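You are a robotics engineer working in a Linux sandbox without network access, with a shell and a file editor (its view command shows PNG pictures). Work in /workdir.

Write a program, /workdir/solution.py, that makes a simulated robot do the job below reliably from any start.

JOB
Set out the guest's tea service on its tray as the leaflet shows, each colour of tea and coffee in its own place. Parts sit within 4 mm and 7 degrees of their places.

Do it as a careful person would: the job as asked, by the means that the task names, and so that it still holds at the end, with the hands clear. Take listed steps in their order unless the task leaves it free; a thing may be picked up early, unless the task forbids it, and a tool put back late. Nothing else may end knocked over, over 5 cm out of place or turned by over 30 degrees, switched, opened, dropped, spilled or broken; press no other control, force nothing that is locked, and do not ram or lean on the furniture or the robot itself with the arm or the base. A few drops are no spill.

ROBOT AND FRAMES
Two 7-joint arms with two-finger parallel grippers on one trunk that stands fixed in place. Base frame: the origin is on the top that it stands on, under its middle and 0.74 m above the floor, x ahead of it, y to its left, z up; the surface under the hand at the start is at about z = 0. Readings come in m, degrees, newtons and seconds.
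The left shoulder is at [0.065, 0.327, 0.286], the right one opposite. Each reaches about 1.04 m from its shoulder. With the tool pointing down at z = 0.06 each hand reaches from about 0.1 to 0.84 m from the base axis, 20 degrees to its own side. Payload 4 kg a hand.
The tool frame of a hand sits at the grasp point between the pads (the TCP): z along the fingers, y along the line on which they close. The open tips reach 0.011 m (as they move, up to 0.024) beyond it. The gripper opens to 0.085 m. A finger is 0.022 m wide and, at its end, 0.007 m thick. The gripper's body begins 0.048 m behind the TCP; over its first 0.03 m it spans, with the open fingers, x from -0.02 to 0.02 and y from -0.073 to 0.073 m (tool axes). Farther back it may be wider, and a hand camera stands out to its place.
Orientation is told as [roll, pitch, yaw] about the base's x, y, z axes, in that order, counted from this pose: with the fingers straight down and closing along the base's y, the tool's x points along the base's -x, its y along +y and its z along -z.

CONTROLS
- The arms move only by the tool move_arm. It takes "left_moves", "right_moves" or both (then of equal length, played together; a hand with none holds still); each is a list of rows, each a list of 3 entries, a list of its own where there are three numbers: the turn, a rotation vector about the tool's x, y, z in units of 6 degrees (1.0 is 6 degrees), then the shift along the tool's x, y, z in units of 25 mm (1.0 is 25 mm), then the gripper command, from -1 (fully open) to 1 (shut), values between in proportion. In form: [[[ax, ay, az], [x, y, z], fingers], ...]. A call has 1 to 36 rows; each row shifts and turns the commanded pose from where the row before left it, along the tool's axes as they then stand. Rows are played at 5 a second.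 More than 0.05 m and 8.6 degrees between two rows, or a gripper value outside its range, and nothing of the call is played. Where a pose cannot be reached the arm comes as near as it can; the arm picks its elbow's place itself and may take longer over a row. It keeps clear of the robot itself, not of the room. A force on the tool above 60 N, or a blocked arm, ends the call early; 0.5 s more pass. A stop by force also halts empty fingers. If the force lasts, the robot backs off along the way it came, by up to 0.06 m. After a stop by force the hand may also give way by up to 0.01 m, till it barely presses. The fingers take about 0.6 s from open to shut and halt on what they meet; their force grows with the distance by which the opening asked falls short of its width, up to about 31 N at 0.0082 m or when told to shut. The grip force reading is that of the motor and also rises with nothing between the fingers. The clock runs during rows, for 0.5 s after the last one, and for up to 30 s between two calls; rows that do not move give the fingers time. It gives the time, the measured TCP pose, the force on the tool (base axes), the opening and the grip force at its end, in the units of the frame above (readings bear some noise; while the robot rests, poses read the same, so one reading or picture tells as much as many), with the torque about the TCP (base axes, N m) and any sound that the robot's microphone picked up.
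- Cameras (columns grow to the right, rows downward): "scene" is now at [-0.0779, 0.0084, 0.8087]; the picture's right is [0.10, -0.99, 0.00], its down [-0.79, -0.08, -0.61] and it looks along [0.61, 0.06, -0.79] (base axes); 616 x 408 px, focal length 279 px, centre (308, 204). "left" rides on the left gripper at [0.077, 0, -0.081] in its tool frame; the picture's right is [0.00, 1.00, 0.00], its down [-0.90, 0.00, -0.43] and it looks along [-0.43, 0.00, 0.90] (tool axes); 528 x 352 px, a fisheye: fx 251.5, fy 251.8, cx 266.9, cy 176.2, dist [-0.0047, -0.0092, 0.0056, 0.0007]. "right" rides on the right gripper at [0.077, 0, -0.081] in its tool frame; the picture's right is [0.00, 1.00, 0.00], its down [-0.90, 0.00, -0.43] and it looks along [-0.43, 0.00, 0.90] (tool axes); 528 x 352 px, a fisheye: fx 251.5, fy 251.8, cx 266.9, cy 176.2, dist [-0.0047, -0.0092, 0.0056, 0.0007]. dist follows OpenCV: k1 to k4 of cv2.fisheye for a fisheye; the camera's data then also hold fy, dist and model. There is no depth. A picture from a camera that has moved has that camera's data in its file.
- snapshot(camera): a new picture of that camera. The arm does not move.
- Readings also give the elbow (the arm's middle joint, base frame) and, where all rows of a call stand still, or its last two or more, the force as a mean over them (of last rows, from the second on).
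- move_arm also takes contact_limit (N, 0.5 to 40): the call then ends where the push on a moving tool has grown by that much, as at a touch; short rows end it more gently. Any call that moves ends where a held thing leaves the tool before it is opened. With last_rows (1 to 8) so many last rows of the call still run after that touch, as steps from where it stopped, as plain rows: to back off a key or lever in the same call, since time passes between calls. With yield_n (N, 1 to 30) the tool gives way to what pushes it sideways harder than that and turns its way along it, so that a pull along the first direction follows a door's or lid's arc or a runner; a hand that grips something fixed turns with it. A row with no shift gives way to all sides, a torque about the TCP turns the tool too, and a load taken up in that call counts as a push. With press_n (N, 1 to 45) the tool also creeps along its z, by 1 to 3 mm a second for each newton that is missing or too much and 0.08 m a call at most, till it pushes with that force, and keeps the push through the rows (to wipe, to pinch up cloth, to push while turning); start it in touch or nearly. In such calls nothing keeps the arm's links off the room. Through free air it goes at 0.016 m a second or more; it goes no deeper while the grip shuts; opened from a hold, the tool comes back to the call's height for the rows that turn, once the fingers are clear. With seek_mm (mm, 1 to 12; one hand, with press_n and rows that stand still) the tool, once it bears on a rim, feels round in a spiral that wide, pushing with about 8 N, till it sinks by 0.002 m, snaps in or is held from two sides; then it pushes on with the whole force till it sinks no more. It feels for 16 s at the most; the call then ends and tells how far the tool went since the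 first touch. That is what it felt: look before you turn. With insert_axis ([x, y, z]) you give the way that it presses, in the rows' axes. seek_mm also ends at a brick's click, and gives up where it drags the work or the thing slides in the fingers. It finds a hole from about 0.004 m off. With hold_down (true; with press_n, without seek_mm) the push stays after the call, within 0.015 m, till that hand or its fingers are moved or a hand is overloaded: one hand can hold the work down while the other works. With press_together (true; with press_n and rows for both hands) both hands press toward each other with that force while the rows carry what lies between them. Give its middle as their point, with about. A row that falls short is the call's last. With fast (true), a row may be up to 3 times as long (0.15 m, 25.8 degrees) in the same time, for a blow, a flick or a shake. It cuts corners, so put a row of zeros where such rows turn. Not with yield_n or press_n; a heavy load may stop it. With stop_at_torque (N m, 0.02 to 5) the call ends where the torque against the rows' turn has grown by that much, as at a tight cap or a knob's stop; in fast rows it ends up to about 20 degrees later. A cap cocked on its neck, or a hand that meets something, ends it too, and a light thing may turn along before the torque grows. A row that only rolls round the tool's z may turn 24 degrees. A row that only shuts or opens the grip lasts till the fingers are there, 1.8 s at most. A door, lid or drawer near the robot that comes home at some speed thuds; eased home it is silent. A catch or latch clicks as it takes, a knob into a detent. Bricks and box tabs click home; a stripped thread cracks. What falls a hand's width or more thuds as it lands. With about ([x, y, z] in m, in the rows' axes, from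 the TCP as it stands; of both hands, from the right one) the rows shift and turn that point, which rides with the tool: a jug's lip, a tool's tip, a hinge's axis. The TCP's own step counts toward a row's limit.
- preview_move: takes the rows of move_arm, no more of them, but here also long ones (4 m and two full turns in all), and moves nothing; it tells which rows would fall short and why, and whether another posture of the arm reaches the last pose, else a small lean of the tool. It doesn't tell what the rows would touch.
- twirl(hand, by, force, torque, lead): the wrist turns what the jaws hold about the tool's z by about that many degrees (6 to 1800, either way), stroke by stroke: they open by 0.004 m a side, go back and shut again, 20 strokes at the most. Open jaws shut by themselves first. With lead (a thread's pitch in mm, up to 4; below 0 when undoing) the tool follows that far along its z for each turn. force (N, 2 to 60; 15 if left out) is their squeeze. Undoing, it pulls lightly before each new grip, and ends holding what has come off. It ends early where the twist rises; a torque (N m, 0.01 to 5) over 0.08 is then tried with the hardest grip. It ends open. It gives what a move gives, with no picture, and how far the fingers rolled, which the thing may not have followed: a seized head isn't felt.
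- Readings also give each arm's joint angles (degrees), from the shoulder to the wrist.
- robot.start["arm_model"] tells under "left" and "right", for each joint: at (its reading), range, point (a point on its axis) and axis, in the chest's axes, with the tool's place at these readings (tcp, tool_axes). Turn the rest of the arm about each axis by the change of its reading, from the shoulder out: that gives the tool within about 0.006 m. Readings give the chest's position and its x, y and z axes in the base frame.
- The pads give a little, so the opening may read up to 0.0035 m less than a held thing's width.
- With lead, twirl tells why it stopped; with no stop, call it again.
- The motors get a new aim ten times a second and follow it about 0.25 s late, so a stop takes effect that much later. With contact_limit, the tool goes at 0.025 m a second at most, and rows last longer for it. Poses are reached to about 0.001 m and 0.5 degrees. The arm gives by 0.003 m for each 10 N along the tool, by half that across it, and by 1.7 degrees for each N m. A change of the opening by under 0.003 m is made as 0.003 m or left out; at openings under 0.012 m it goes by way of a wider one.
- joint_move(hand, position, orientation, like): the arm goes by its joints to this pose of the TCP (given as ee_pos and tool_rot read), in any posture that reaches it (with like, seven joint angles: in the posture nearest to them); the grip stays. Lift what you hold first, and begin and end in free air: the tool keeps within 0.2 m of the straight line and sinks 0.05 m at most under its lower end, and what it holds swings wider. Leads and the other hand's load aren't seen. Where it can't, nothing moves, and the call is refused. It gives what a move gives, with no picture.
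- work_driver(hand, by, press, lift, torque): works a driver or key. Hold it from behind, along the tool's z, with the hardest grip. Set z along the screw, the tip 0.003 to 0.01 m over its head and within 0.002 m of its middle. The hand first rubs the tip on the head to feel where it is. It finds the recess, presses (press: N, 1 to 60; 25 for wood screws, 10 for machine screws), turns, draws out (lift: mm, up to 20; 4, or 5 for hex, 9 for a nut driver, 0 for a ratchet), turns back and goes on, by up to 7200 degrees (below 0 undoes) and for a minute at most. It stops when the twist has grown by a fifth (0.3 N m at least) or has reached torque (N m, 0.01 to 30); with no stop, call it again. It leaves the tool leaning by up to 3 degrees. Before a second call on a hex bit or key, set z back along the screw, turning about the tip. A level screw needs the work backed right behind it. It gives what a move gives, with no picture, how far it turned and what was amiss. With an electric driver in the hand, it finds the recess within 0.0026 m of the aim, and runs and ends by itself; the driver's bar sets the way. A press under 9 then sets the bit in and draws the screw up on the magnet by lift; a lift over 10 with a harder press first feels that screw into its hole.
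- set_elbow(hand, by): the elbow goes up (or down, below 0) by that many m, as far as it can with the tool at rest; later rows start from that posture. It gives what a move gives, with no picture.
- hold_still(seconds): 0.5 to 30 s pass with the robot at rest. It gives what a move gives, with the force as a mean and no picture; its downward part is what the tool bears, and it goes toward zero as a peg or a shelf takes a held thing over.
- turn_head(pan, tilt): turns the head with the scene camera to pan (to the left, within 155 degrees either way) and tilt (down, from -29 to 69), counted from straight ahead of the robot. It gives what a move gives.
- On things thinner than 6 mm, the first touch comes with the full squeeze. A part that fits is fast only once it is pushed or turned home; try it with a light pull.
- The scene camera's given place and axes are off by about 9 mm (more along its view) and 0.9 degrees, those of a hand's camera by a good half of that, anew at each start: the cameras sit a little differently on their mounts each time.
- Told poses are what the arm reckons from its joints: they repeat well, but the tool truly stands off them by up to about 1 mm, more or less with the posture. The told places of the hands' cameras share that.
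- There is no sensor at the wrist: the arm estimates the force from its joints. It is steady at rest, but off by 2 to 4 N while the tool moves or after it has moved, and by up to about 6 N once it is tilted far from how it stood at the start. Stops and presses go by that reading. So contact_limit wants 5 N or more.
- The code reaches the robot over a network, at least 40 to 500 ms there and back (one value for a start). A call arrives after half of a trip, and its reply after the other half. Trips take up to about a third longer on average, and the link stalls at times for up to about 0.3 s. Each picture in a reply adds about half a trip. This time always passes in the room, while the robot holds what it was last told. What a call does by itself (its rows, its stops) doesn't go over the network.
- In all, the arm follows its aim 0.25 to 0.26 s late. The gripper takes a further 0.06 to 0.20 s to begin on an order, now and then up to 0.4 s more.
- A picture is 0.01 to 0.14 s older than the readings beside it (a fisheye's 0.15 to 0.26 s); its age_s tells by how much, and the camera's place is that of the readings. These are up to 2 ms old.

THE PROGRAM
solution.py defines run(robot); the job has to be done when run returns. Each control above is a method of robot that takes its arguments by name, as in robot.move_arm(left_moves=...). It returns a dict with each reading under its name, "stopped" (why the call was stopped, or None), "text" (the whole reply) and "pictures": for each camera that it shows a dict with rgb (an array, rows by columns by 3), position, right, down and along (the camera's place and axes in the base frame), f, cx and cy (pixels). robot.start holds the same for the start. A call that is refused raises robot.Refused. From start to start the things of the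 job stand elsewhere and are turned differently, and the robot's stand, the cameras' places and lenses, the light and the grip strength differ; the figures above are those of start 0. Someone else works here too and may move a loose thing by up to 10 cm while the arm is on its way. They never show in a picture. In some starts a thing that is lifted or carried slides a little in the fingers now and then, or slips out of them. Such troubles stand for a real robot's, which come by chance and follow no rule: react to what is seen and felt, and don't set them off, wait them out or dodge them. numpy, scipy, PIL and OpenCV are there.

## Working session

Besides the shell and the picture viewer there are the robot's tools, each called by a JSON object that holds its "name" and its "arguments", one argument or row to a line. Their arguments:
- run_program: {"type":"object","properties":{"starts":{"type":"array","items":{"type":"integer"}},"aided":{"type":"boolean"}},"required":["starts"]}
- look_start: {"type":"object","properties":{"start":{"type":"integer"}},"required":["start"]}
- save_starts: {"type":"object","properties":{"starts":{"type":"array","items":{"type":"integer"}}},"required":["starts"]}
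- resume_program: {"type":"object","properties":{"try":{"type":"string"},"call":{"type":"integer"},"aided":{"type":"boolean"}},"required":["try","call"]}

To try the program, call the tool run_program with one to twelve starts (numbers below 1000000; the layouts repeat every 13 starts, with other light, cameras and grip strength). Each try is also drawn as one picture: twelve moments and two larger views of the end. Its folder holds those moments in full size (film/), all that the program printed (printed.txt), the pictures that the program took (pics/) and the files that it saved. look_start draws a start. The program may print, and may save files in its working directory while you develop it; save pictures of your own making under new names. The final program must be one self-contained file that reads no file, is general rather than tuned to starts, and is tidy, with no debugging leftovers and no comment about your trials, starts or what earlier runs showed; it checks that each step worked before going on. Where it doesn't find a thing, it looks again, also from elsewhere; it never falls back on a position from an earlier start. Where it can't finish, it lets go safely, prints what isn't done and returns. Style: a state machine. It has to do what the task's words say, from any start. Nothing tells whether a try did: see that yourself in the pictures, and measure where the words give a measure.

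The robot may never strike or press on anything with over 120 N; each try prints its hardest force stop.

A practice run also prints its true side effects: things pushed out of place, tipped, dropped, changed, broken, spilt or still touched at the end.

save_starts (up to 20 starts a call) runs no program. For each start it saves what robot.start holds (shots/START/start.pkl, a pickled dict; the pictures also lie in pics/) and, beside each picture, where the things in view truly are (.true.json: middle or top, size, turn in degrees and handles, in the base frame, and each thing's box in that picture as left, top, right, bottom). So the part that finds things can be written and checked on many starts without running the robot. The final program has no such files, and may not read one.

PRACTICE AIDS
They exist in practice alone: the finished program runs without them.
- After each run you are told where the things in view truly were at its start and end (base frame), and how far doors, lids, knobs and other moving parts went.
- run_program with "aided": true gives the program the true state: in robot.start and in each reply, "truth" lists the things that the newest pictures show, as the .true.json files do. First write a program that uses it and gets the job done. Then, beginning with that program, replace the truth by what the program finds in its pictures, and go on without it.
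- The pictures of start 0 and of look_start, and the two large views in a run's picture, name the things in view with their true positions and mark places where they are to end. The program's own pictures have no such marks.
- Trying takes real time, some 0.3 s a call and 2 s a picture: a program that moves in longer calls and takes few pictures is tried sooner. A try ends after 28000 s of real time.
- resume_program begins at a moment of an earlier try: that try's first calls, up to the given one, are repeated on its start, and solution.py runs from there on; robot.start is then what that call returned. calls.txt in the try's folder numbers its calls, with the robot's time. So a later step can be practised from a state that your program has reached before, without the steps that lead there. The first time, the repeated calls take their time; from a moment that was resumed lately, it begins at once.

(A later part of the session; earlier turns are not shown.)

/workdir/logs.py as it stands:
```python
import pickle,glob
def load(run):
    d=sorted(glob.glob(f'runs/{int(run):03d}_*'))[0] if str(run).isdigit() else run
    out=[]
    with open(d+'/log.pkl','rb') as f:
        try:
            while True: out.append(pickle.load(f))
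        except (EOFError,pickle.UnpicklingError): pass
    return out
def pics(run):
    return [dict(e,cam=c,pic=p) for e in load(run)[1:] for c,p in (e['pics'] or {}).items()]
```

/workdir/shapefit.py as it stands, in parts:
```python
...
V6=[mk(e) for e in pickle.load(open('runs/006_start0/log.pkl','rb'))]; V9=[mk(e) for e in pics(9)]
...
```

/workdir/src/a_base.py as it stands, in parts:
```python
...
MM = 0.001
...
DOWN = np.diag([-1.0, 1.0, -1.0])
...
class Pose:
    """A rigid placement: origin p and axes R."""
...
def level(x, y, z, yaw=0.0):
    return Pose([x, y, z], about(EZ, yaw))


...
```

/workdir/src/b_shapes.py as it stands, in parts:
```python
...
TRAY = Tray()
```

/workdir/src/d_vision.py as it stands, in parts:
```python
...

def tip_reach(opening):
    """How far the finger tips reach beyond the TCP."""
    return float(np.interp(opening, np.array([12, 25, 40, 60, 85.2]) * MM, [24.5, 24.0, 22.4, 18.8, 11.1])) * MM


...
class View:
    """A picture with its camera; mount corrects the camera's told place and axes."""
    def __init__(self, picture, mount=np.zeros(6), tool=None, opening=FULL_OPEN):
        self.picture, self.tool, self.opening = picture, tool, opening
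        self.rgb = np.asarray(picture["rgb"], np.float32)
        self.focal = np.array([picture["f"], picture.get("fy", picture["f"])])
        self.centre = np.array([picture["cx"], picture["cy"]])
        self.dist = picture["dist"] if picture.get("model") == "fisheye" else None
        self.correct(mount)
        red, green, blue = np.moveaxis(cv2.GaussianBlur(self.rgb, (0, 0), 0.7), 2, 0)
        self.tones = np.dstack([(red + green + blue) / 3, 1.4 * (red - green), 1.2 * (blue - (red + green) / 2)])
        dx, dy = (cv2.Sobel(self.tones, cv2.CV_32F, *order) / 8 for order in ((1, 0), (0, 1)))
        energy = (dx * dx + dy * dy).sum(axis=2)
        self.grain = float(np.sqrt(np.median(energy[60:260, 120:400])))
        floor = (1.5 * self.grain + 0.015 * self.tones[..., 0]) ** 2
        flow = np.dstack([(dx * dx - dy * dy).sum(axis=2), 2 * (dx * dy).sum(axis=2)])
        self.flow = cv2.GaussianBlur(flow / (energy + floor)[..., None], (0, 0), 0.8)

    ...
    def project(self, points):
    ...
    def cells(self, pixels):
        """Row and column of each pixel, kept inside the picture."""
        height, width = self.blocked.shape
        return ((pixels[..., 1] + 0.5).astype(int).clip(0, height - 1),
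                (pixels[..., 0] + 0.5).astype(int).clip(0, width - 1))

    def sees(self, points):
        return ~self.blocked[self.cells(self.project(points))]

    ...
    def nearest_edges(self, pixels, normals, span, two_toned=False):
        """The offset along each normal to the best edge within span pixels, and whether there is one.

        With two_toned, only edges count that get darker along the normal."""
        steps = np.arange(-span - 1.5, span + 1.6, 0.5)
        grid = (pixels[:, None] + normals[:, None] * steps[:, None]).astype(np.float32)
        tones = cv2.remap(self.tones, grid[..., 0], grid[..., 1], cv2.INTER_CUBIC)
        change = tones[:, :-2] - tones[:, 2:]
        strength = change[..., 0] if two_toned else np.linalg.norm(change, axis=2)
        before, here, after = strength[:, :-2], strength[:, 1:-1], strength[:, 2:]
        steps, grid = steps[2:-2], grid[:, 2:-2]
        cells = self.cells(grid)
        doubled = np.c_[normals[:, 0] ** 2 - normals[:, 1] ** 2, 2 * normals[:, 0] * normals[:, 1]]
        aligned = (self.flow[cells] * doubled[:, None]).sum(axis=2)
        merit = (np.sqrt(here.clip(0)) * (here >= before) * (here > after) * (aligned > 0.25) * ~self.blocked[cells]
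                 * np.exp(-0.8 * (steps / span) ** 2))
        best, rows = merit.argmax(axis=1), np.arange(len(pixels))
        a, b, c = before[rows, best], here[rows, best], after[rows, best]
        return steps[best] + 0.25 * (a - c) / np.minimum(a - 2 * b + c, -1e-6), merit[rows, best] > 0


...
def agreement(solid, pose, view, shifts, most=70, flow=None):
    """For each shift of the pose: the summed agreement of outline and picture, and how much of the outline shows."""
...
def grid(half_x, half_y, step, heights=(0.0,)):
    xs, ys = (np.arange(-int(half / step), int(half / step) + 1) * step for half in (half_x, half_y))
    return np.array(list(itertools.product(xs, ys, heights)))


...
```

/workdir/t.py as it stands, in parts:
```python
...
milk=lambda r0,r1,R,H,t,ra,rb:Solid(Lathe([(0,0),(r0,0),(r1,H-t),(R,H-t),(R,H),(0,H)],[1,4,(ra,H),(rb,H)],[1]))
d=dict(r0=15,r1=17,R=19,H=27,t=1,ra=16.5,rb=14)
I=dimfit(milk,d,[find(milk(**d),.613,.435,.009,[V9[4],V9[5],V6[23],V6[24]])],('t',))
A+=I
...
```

View /workdir/v/a.png

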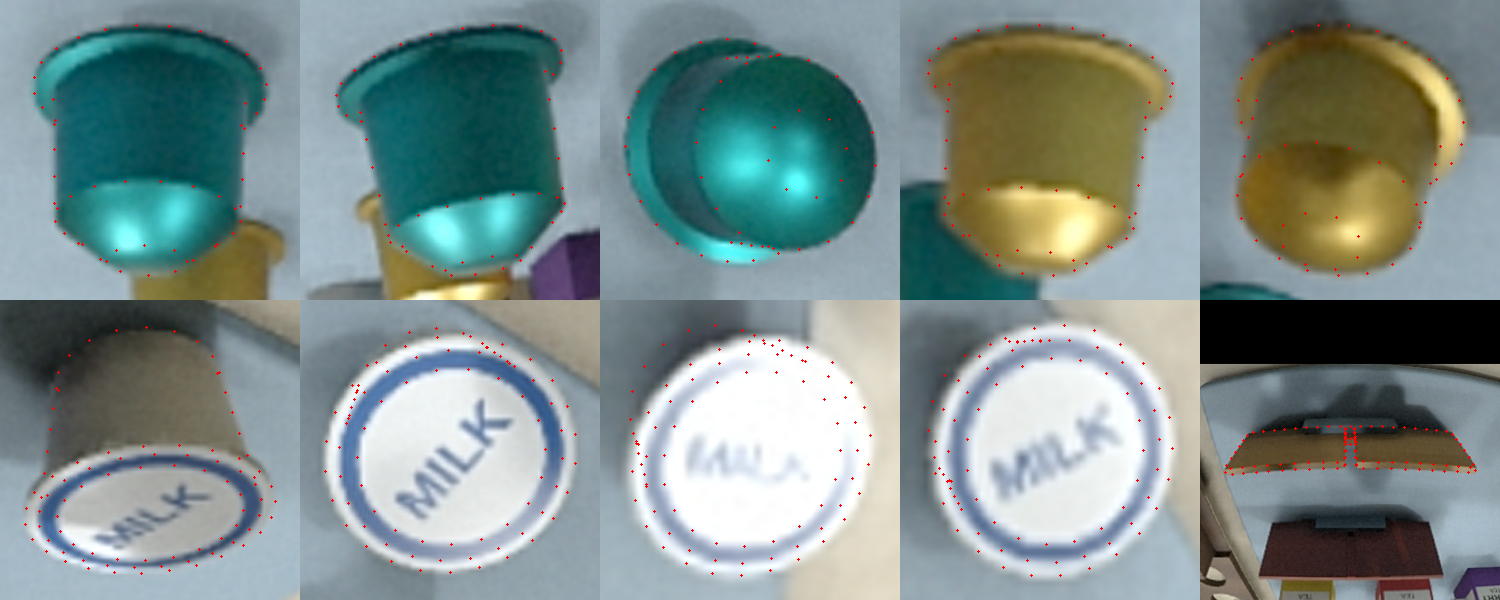

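```bash
cd /workdir; python3 - <<'E'
s=open('src/d_vision.py').read()
s=s.replace('''        red, green, blue = np.moveaxis(cv2.GaussianBlur(self.rgb, (0, 0), 0.7), 2, 0)
        self.tones = np.dstack([(red + green + blue) / 3, 1.4 * (red - green), 1.2 * (blue - (red + green) / 2)])
''','''        self.light = cv2.GaussianBlur((self.rgb / 255) ** GAMMA, (0, 0), 0.7)
        self.tones = (255 * self.light ** (1 / GAMMA)) @ TONES
''')
s=s.replace('''        tones = cv2.remap(self.tones, grid[..., 0], grid[..., 1], cv2.INTER_CUBIC)
''','''        light = cv2.remap(self.light, grid[..., 0], grid[..., 1], cv2.INTER_CUBIC)
        tones = light @ TONES
''')
s=s.replace('''        merit = (np.sqrt(here.clip(0)) *''','''        contrast = here.clip(0) / np.sqrt(tones[:, 2:-2, 0].clip(0) + 0.01)
        merit = (np.sqrt(contrast) *''')
s=s.replace("def tip_reach","GAMMA = 2.2\nTONES = np.array([[1 / 3, 1.4, -0.6], [1 / 3, -1.4, -0.6], [1 / 3, 0.0, 1.2]], np.float32)\n\n\ndef tip_reach")
s=s.replace("-1e-6), merit","-1e-9), merit")
open('src/d_vision.py','w').write(s)
s=open('t.py').read()
s=s.replace("r0=15,r1=17,R=19,H=27,t=1,ra=16.5,rb=14","r0=13.5,r1=16,R=17.7,H=26,t=1,ra=15.4,rb=12.9").replace("V6[24]])],('t',))","V6[24]])],('t',),spans=(3,2,2,1.5,1.5))")
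open('t.py','w').write(s)
E
python3 t.py; sed -i 's/GAMMA = 2.2/GAMMA = 1.0/' src/d_vision.py; python3 t.py;  sed -i 's/GAMMA = 1.0/GAMMA = 2.2/' src/d_vision.py
```

```text
found [0.6205 0.3015 0.009 ] 0.6807229851357132
{'R': 18.2, 'r0': 15.0, 'r1': 13.5, 'z1': 23.1, 'r2': 5.8, 'H': 28.9} [ 0.3 -1.8  0.   0.7  0.  -0. ] med 0.23
found [0.6235 0.4575 0.009 ] 0.7002955084924332
{'r0': 13.7, 'r1': 16.4, 'R': 18.4, 'H': 25.7, 'ra': 16.6, 'rb': 13.7} [ 0.6 -0.9 -0. ] med 0.23
{'R': 52.3, 'H': 20.2, 'r1': 19.9, 'z1': 8.7} [ 0.8  0.7  0.   0.6  1.2 -0. ] med 0.15
{'L': 49.0, 'H': 32.8, 't': 0.0, 'w': 1.9, 'n': 13.2} [0.1 0.5 0.2] med 0.2
{'R': 29.3, 'H': 56.3, 'w': 3.1, 'r0': 17.3, 'r1': 23.3, 'z1': 9.7, 'hx': 41.3, 'ha': 22.5, 'hb': 46.4} [ 0.9  1.  -0.5  1.4  2.   0.9] med 0.24
found [0.6205 0.3015 0.009 ] 0.6682043553105731
{'R': 18.1, 'r0': 14.9, 'r1': 13.4, 'z1': 22.8, 'r2': 5.9, 'H': 28.9} [ 0.2 -1.7 -0.   0.6 -0.1  0. ] med 0.21
found [0.6235 0.4575 0.009 ] 0.7020231486182427
{'r0': 12.7, 'r1': 17.0, 'R': 17.7, 'H': 25.7, 'ra': 15.6, 'rb': 13.8} [-0.1 -0.3 -0. ] med 0.6
{'R': 52.5, 'H': 20.2, 'r1': 19.9, 'z1': 9.0} [ 0.8  0.8  0.   0.5  1.2 -0. ] med 0.19
{'L': 48.9, 'H': 32.6, 't': 1.4, 'w': 2.0, 'n': 13.4} [1.5 0.6 0.1] med 0.16
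{'R': 29.4, 'H': 56.3, 'w': 3.4, 'r0': 17.6, 'r1': 23.3, 'z1': 9.7, 'hx': 41.2, 'ha': 22.3, 'hb': 46.6} [ 0.8  1.  -0.1  1.4  2.1  0.5] med 0.25
```

```bash
cd /workdir; python3 - <<'E'
s=open('src/d_vision.py').read()
s=s.replace('''        self.light = cv2.GaussianBlur((self.rgb / 255) ** GAMMA, (0, 0), 0.7)
        self.tones = (255 * self.light ** (1 / GAMMA)) @ TONES
''','''        self.tones = cv2.GaussianBlur(self.rgb, (0, 0), 0.7) @ TONES
''')
s=s.replace('''        light = cv2.remap(self.light, grid[..., 0], grid[..., 1], cv2.INTER_CUBIC)
        tones = light @ TONES
''','''        tones = cv2.remap(self.tones, grid[..., 0], grid[..., 1], cv2.INTER_CUBIC)
''')
s=s.replace('''        contrast = here.clip(0) / np.sqrt(tones[:, 2:-2, 0].clip(0) + 0.01)
        merit = (np.sqrt(contrast) *''','''        merit = (np.sqrt(here.clip(0)) *''').replace("GAMMA = 2.2\n","")
open('src/d_vision.py','w').write(s)
E
cat > t.py <<'E'
exec(open('shapefit.py').read())
from scipy.optimize import minimize
a=np.linspace(0,2*np.pi,90,endpoint=False); r=np.arange(9,22,.25)*MM
def prof(v,c):
    P=c+r[:,None,None]*np.c_[np.cos(a),np.sin(a),0*a]; m=v.project(P).astype(np.float32); return cv2.remap(v.rgb[...,0],m[...,0],m[...,1],cv2.INTER_CUBIC)
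V=[V9[4],V9[5]]
o=minimize(lambda x:sum(prof(v,x*MM).mean(1)[20:25].mean() for v in V),[624,457,35],method='Nelder-Mead',options=dict(initial_simplex=np.array([624,457,35])+np.r_[np.zeros((1,3)),np.eye(3)]));print(o.x)
for v in V:
    g=np.gradient(np.median(prof(v,o.x*MM),1)); print([(r[k]*1000,round(float(g[k]))) for k in range(1,len(r)-1) if abs(g[k])>3 and abs(g[k])>=abs(g[k-1]) and abs(g[k])>abs(g[k+1])])
# colour statistics
import json
def samp(v,P):
    P=np.array(P); ok=v.sees(P)
    return np.median(cv2.GaussianBlur(v.rgb,(0,0),.8)[v.cells(v.project(P[ok]))],0) if ok.any() else np.full(3,np.nan)
def feat(c,ref): l=np.log(c+4)-np.log(ref+4); return np.array([l.mean(),l[0]-l[1],l[2]-l[1]])
print('exposure over one run',[samp(v,[[.56+dx,.0+dy,.015] for dx in(-.03,-.02) for dy in np.arange(-.08,.1,.02)]).round() for v in [V6[i] for i in(0,1,8,11,12,25,26,27)]])
R={}
for S in (0,1,2,4,5,6,8,9,10,11,12):
    st=pickle.load(open(f'shots/{S}/start.pkl','rb'))
    for h in('left','right'):
        T=json.load(open(f'shots/{S}/pics/000_{h}.true.json'))['things']
        if T[0]['name']!='tea tray': continue
        v=View(st['pictures'][h],np.zeros(6),Pose(st[h+'_ee_pos'],DOWN)); t=np.array(T[0]['centre'])*[1,1,0]
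        sh=grid(.02,.02,.002); sc,n=agreement(TRAY,level(*t),v,sh); k=sc.argmax()
        if n[k]<.6 or abs(v.eye[1]-t[1])>.4: continue
        d=sh[k]; ref=samp(v,t+d+[[x,y,.015] for x in(-.005,.01,.02) for y in np.arange(-.15,.05,.02)])
        R.setdefault('ref',[]).append(feat(ref,np.full(3,100)))
        R.setdefault('pocket',[]).append(feat(samp(v,t+d+[[.066,.002,.009],[.066,-.108,.009]]),ref))
        R.setdefault('table',[]).append(feat(samp(v,t+d+[[.16,y,0] for y in np.arange(-.15,.15,.02)]),ref))
        R.setdefault('mat',[]).append(feat(samp(v,t+d+[[x,y,.009] for x in(-.08,-.13) for y in(.22,.26,.3)]),ref))
        for o in T[1:]:
            c=np.array(o['centre'])+d
            if abs(v.eye[1]-c[1])>.25: continue
            if 'carton' in o['name']: c[2]+=.025
            if 'bottle' in o['name']: c[2]+=.03
            if 'divider' in o['name']: c[1]+=.03
            R.setdefault(o['name'],[]).append(feat(samp(v,[c]),ref))
for k,x in R.items(): print(k.ljust(22),len(x),np.nanmedian(x,0).round(2),np.nanmin(x,0).round(2),np.nanmax(x,0).round(2))
E
python3 t.py
```

```text
[623.40542733 456.43489157  35.13949064]
[(np.float64(14.0), -23), (np.float64(16.25), 23), (np.float64(18.75), -5)]
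[(np.float64(13.75), -39), (np.float64(16.25), 24), (np.float64(18.25), -26)]
exposure over one run [array([125., 114., 103.], dtype=float32), array([119., 109.,  99.], dtype=float32), array([107.,  96.,  86.], dtype=float32), array([106.,  97.,  88.], dtype=float32), array([88., 74., 60.], dtype=float32), array([115., 103.,  94.], dtype=float32), array([104.,  90.,  79.], dtype=float32), array([96., 78., 63.], dtype=float32)]
ref                    16 [-0.12  0.13 -0.13] [-0.26  0.02 -0.22] [ 0.15  0.19 -0.08]
pocket                 16 [ 0.54 -0.04 -0.06] [ 0.44 -0.06 -0.09] [ 0.63 -0.01 -0.03]
table                  16 [ 0.55 -0.04 -0.05] [ 0.46 -0.07 -0.07] [ 0.64 -0.02 -0.  ]
mat                    16 [ 0.46 -0.25  0.19] [ 0.28 -0.27  0.16] [ 0.57 -0.21  0.23]
lower divider          10 [-0.11  0.02 -0.12] [-0.52 -0.02 -0.33] [ 0.42  0.1  -0.06]
upper divider          10 [-0.9   0.37  0.1 ] [-1.31  0.08  0.05] [-0.39  0.47  0.15]
breakfast tea carton   10 [0.14 0.67 0.01] [ 0.    0.63 -0.02] [0.18 0.67 0.03]
mint tea carton        7 [ 0.26 -0.54 -0.31] [ 0.11 -0.56 -0.32] [ 0.31 -0.51 -0.27]
camomile tea carton    11 [ 0.45  0.04 -0.79] [ 0.27  0.02 -0.84] [ 0.52  0.07 -0.76]
berry tea carton       7 [0.31 0.18 0.56] [0.16 0.16 0.54] [0.39 0.2  0.6 ]
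coffee capsule         19 [ 0.04  0.07 -0.77] [-0.33 -0.02 -1.07] [ 0.76  0.43 -0.32]
saucer                 10 [ 0.98 -0.13  0.1 ] [ 0.92 -0.18  0.06] [ 1.06 -0.1   0.14]
coffee cup             12 [ 0.25 -0.13  0.05] [ 0.06 -0.16 -0.02] [ 0.48 -0.06  0.08]
small water bottle     12 [-0.02 -0.25  0.17] [-0.27 -0.4   0.02] [ 0.9  -0.11  0.26]
welcome card           6 [-0.09 -0.14 -0.01] [-0.28 -0.16 -0.02] [ 0.05 -0.11  0.04]
```

```bash
cd /workdir && ls && cat build.sh && cat src/a_base.py src/b_shapes.py
```

```text
build.sh
calls.py
devlib.py
devwrap.py
e1.py
fitlib.py
geo.py
kin.py
logs.py
lst.py
mont.py
pics
runs
shapefit.py
shots
solution.py
src
start0
t.py
traycal.pkl
traycal.py
traycal2.py
v
#!/bin/bash
cat src/*.py "$@" > solution.py
"""Sets out the guest's tea service on its tray, step by step as the leaflet shows."""

import itertools
from dataclasses import dataclass, field

import cv2
import numpy as np
from scipy import ndimage
from scipy.spatial.transform import Rotation

MM = 0.001
EX, EY, EZ = np.eye(3)
DOWN = np.diag([-1.0, 1.0, -1.0])


class Trouble(Exception):
    """A step did not go as planned."""


# --------------------------------------------------------------------------- geometry

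def turn(vector):
    """The rotation matrix of a rotation vector."""
    return cv2.Rodrigues(np.asarray(vector, float))[0]


def turn_of(matrix):
    """The rotation vector of a rotation matrix."""
    return Rotation.from_matrix(matrix).as_rotvec()


def about(axis, degrees):
    return turn(np.asarray(axis, float) * np.radians(degrees))


def unit(v):
    return v / np.maximum(np.linalg.norm(v, axis=-1, keepdims=True), 1e-12)


def wrap(degrees, period=360.0):
    return (degrees + period / 2) % period - period / 2


def heading(v):
    return float(np.degrees(np.arctan2(v[1], v[0])))


def angle_between(a, b):
    return float(np.degrees(np.arccos(np.clip(unit(a) @ unit(b), -1, 1))))


class Pose:
    """A rigid placement: origin p and axes R."""

    def __init__(self, p=(0, 0, 0), R=None):
        self.p = np.array(p, float)
        self.R = np.eye(3) if R is None else np.array(R, float)

    def __matmul__(self, other):
        return Pose(self.p + self.R @ other.p, self.R @ other.R)

    def __call__(self, points):
        return np.asarray(points) @ self.R.T + self.p

    @property
    def inverse(self):
        return Pose(-self.R.T @ self.p, self.R.T)

    @property
    def yaw(self):
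        return heading(self.R[:, 0])

    @property
    def tilt(self):
        return angle_between(self.R[:, 2], EZ)

    def shifted(self, by):
        return Pose(self.p + by, self.R)

    def at_height(self, z):
        return Pose([self.p[0], self.p[1], z], self.R)

    def turned(self, vector, pivot):
        R = turn(vector)
        return Pose(pivot + R @ (self.p - pivot), R @ self.R)


def level(x, y, z, yaw=0.0):
    return Pose([x, y, z], about(EZ, yaw))


def pointing(yaw, pitch=0.0):
    """Tool axes: fingers down, turned by yaw; a positive pitch swings the tips toward the camera's side."""
    return about(EZ, yaw) @ about(EY, pitch) @ DOWN


def lean_and_twist(R):
    """Splits tool axes into a lean from the vertical (a rotation vector) and the yaw before it."""
    lean = unit(np.cross(-EZ, R[:, 2])) * np.radians(angle_between(-EZ, R[:, 2]))
    return lean, heading((turn(-lean) @ R @ DOWN)[:, 0])


# --------------------------------------------------------------------------- shapes (given in mm)

def strokes(corners, spacing):
    """Points and tangents along the lines between pairs of corners."""
    points, tangents = [], []
    for a, b in corners:
        a, b = np.array(a, float) * MM, np.array(b, float) * MM
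        count = max(1, int(np.linalg.norm(b - a) / spacing + 0.37))
        points.append(a + (b - a) * ((np.arange(count) + 0.5) / count)[:, None])
        tangents.append(np.tile(unit(b - a), (count, 1)))
    return np.vstack(points), np.vstack(tangents)


def circle(radius, z, spacing, centre=(0, 0)):
    """Points and tangents around a level circle."""
    count = max(8, int(2 * np.pi * radius * MM / spacing))
    angles = np.arange(count) * 2 * np.pi / count
    out = np.c_[np.cos(angles), np.sin(angles), np.zeros(count)]
    return (out * radius + [*centre, z]) * MM, np.cross(EZ, out)


class Block:
    """A box between two corners."""

    def __init__(self, low, high):
        self.middle = (np.array(low) + high) / 2 * MM
        self.half = (np.array(high) - low) / 2 * MM
        corners = list(itertools.product(*zip(low, high)))
        self.lines = strokes([(corners[i], corners[i | bit]) for i in range(8) for bit in (1, 2, 4) if not i & bit],
                             5 * MM)

    def distance(self, points):
        d = np.abs(points - self.middle) - self.half
        return np.linalg.norm(np.maximum(d, 0), axis=-1) + np.minimum(d.max(axis=-1), 0)

    def edges(self, eye):
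        return self.lines


class Lathe:
    """A solid of revolution: a profile of (radius, height) from axis to axis, and the rings that show as edges."""

    def __init__(self, profile, rings, walls):
        profile = np.array(profile, float)
        self.start, self.step = profile[:-1] * MM, np.diff(profile, axis=0) * MM
        rings = [circle(*(profile[r] if isinstance(r, int) else r), 4.5 * MM) for r in rings]
        self.rings = [np.vstack(part) for part in zip(*rings)]
        self.walls = strokes([(profile[i], profile[i + 1]) for i in walls], 4 * MM) if walls else None

    def distance(self, points):
        r, z = np.hypot(points[..., 0], points[..., 1])[..., None], points[..., 2:]
        a, b = r - self.start[:, 0], z - self.start[:, 1]
        dr, dz = self.step.T
        s = np.clip((a * dr + b * dz) / (dr * dr + dz * dz), 0, 1)
        size = np.sqrt(((a - s * dr) ** 2 + (b - s * dz) ** 2).min(axis=-1))
        crossings = ((b >= 0) != (b >= dz)) & ((b * dr - a * dz) * dz > 0)
        return np.where(crossings.sum(axis=-1) % 2, -size, size)

    def edges(self, eye):
        if self.walls is None:
            return self.rings
        (r, z), (dr, dz) = self.walls[0].T, self.walls[1].T
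        cosine = (r + dr / dz * (eye[2] - z)) / max(np.hypot(eye[0], eye[1]), 1e-6)
        points, tangents = [self.rings[0]], [self.rings[1]]
        for side in (-1, 1):
            angle = np.arctan2(eye[1], eye[0]) + side * np.arccos(np.clip(cosine, -1, 1))
            c, s, real = np.cos(angle), np.sin(angle), np.abs(cosine) < 0.95
            points.append(np.c_[r * c, r * s, z][real])
            tangents.append(np.c_[dr * c, dr * s, dz][real])
        return np.vstack(points), np.vstack(tangents)


class Tube:
    """A bent rod."""

    def __init__(self, path, radius):
        self.points, self.tangents = strokes(zip(path[:-1], path[1:]), 2.5 * MM)
        self.radius = radius * MM

    def distance(self, points):
        return np.linalg.norm(points[..., None, :] - self.points, axis=-1).min(axis=-1) - self.radius

    def edges(self, eye):
        side = unit(np.cross(self.tangents, eye - self.points)) * self.radius
        return np.vstack([self.points + side, self.points - side]), np.vstack([self.tangents] * 2)


class Solid:
    """A union of blocks, lathes and tubes in one frame."""

    two_toned = False

    def __init__(self, *pieces):
        self.pieces = pieces
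        self.skin = self.edges(np.array([1.0, 0.0, 1.0]))[0]
        self.middle = (self.skin.min(axis=0) + self.skin.max(axis=0)) / 2
        self.reach = np.linalg.norm(self.skin - self.middle, axis=1).max()

    def distance(self, points):
        return np.min([piece.distance(points) for piece in self.pieces], axis=0)

    def edges(self, eye):
        return [np.vstack(part) for part in zip(*(piece.edges(eye) for piece in self.pieces))]

    def hides(self, points, eye, slack=0.5 * MM):
        """Which of the points lie behind the solid, seen from eye."""
        ray = unit(eye - points)
        along = ((self.middle - points) * ray).sum(axis=1)
        miss = np.linalg.norm(points + along[:, None] * ray - self.middle, axis=1)
        hidden = np.zeros(len(points), bool)
        live = np.flatnonzero(miss < self.reach)
        depth = np.maximum(along - self.reach, 1.2 * MM)
        for _ in range(14):
            if not live.size:
                break
            gap = self.distance(points[live] + depth[live, None] * ray[live])
            hidden[live] = gap < -slack
            depth[live] += np.maximum(gap + 1.2 * MM, 0.3 * depth[live].clip(max=8 * MM))
            live = live[(gap >= -slack) & (depth[live] < along[live] + self.reach)]
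        return hidden

    def outline(self, eye):
        """Points and tangents of the edges that can be seen from eye."""
        points, tangents = self.edges(eye)
        seen = ~self.hides(points, eye)
        return points[seen], tangents[seen]


# The tray's frame: origin under its middle, x toward the guest (the saucers' side), y toward the tea box's side.
FLOOR, FRONT_DECK, REAR_DECK, BOX_TOP = 9.0, 15.0, 27.0, 34.0
BOX = (-71.0, 108.0)
CARD_SLOT = (-80.0, 10.0)
SAUCER_POCKETS = [(66.0, -108.0), (66.0, 2.0)]
BOTTLE_POCKETS = [(-75.0, -128.0), (-75.0, -62.0)]
CAPSULE_ROWS = {"milk pot": 4.0, "teal capsule": 52.0, "gold capsule": 100.0}
CAPSULE_COLUMNS = (86.0, 139.0)


class Tray(Solid):
    """The tray. Its outline runs so that, seen from above, the darker side of each edge is on the right."""

    two_toned = True

    def __init__(self):
        x, y = BOX
        walls = [Block((x + a, y + b, 0), (x + c, y + d, BOX_TOP)) for a, b, c, d in
                 [(-52, -52, -45, 52), (45, -52, 52, 52), (-52, -52, 52, -45), (-52, 45, 52, 52)]]
        super().__init__(Block((-130, -170, 0), (130, 170, FLOOR)), Block((-19, -170, 0), (130, 170, FRONT_DECK)),
                         Block((-130, -170, 0), (-19, 51, REAR_DECK)), *walls)
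        self.box = Solid(*walls)
        pockets = [(centre, 29.0, FRONT_DECK) for centre in SAUCER_POCKETS]
        pockets += [(centre, 25.9, REAR_DECK) for centre in BOTTLE_POCKETS]
        pockets += [((row, column), 16.2 if name == "milk pot" else 19.2, FRONT_DECK)
                    for name, row in CAPSULE_ROWS.items() for column in CAPSULE_COLUMNS]
        self.rims = [np.vstack(part) for part in zip(*(circle(r, z, 5 * MM, centre) for centre, r, z in pockets))]
        u, v = CARD_SLOT
        self.slot = strokes([((u + 2.6 * s, v + 28 * s, REAR_DECK), (u + 2.6 * s, v - 28 * s, REAR_DECK)) for s in (-1, 1)]
                            + [((u - s, v + 31 * s, REAR_DECK), (u + s, v + 31 * s, REAR_DECK)) for s in (-1, 1)], 4 * MM)
        self.borders = strokes([((130, 165, FRONT_DECK), (130, -165, FRONT_DECK)),
                                ((125, -170, FRONT_DECK), (-12, -170, FRONT_DECK)),
                                ((-25, -170, REAR_DECK), (-125, -170, REAR_DECK)),
                                ((-130, -165, REAR_DECK), (-130, 45, REAR_DECK)),
                                ((-12, 170, FRONT_DECK), (125, 170, FRONT_DECK))], 10 * MM)
        corners = [np.array([x + a, y + b, BOX_TOP]) for a, b in ((45, 45), (45, -45), (-45, -45), (-45, 45))]
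        self.lips = strokes([(a + (b - a) * s, a + (b - a) * (s + 0.36))
                             for a, b in zip(corners, corners[1:] + corners[:1]) for s in (0.08, 0.56)], 4 * MM)

    def outline(self, eye):
        def facing(edge):
            return (unit(eye - edge[0]) * np.cross(edge[1], EZ)).sum(axis=1)

        floors = (np.c_[self.rims[0][:, :2], np.full(len(self.rims[0]), FLOOR * MM)], self.rims[1])
        chosen = [(self.rims, facing(self.rims) > 0.05), (floors, facing(self.rims) < -0.15),
                  (self.slot, slice(None)), (self.borders, facing(self.borders) > 0.03),
                  (self.lips, facing(self.lips) > 0.12)]
        points, tangents = (np.vstack([edge[k][keep] for edge, keep in chosen]) for k in (0, 1))
        seen = points[:, 2] > (BOX_TOP - 1) * MM
        seen[~seen] = ~self.box.hides(points[~seen], eye, slack=0.0)
        return points[seen], tangents[seen]


TRAY = Tray()
```

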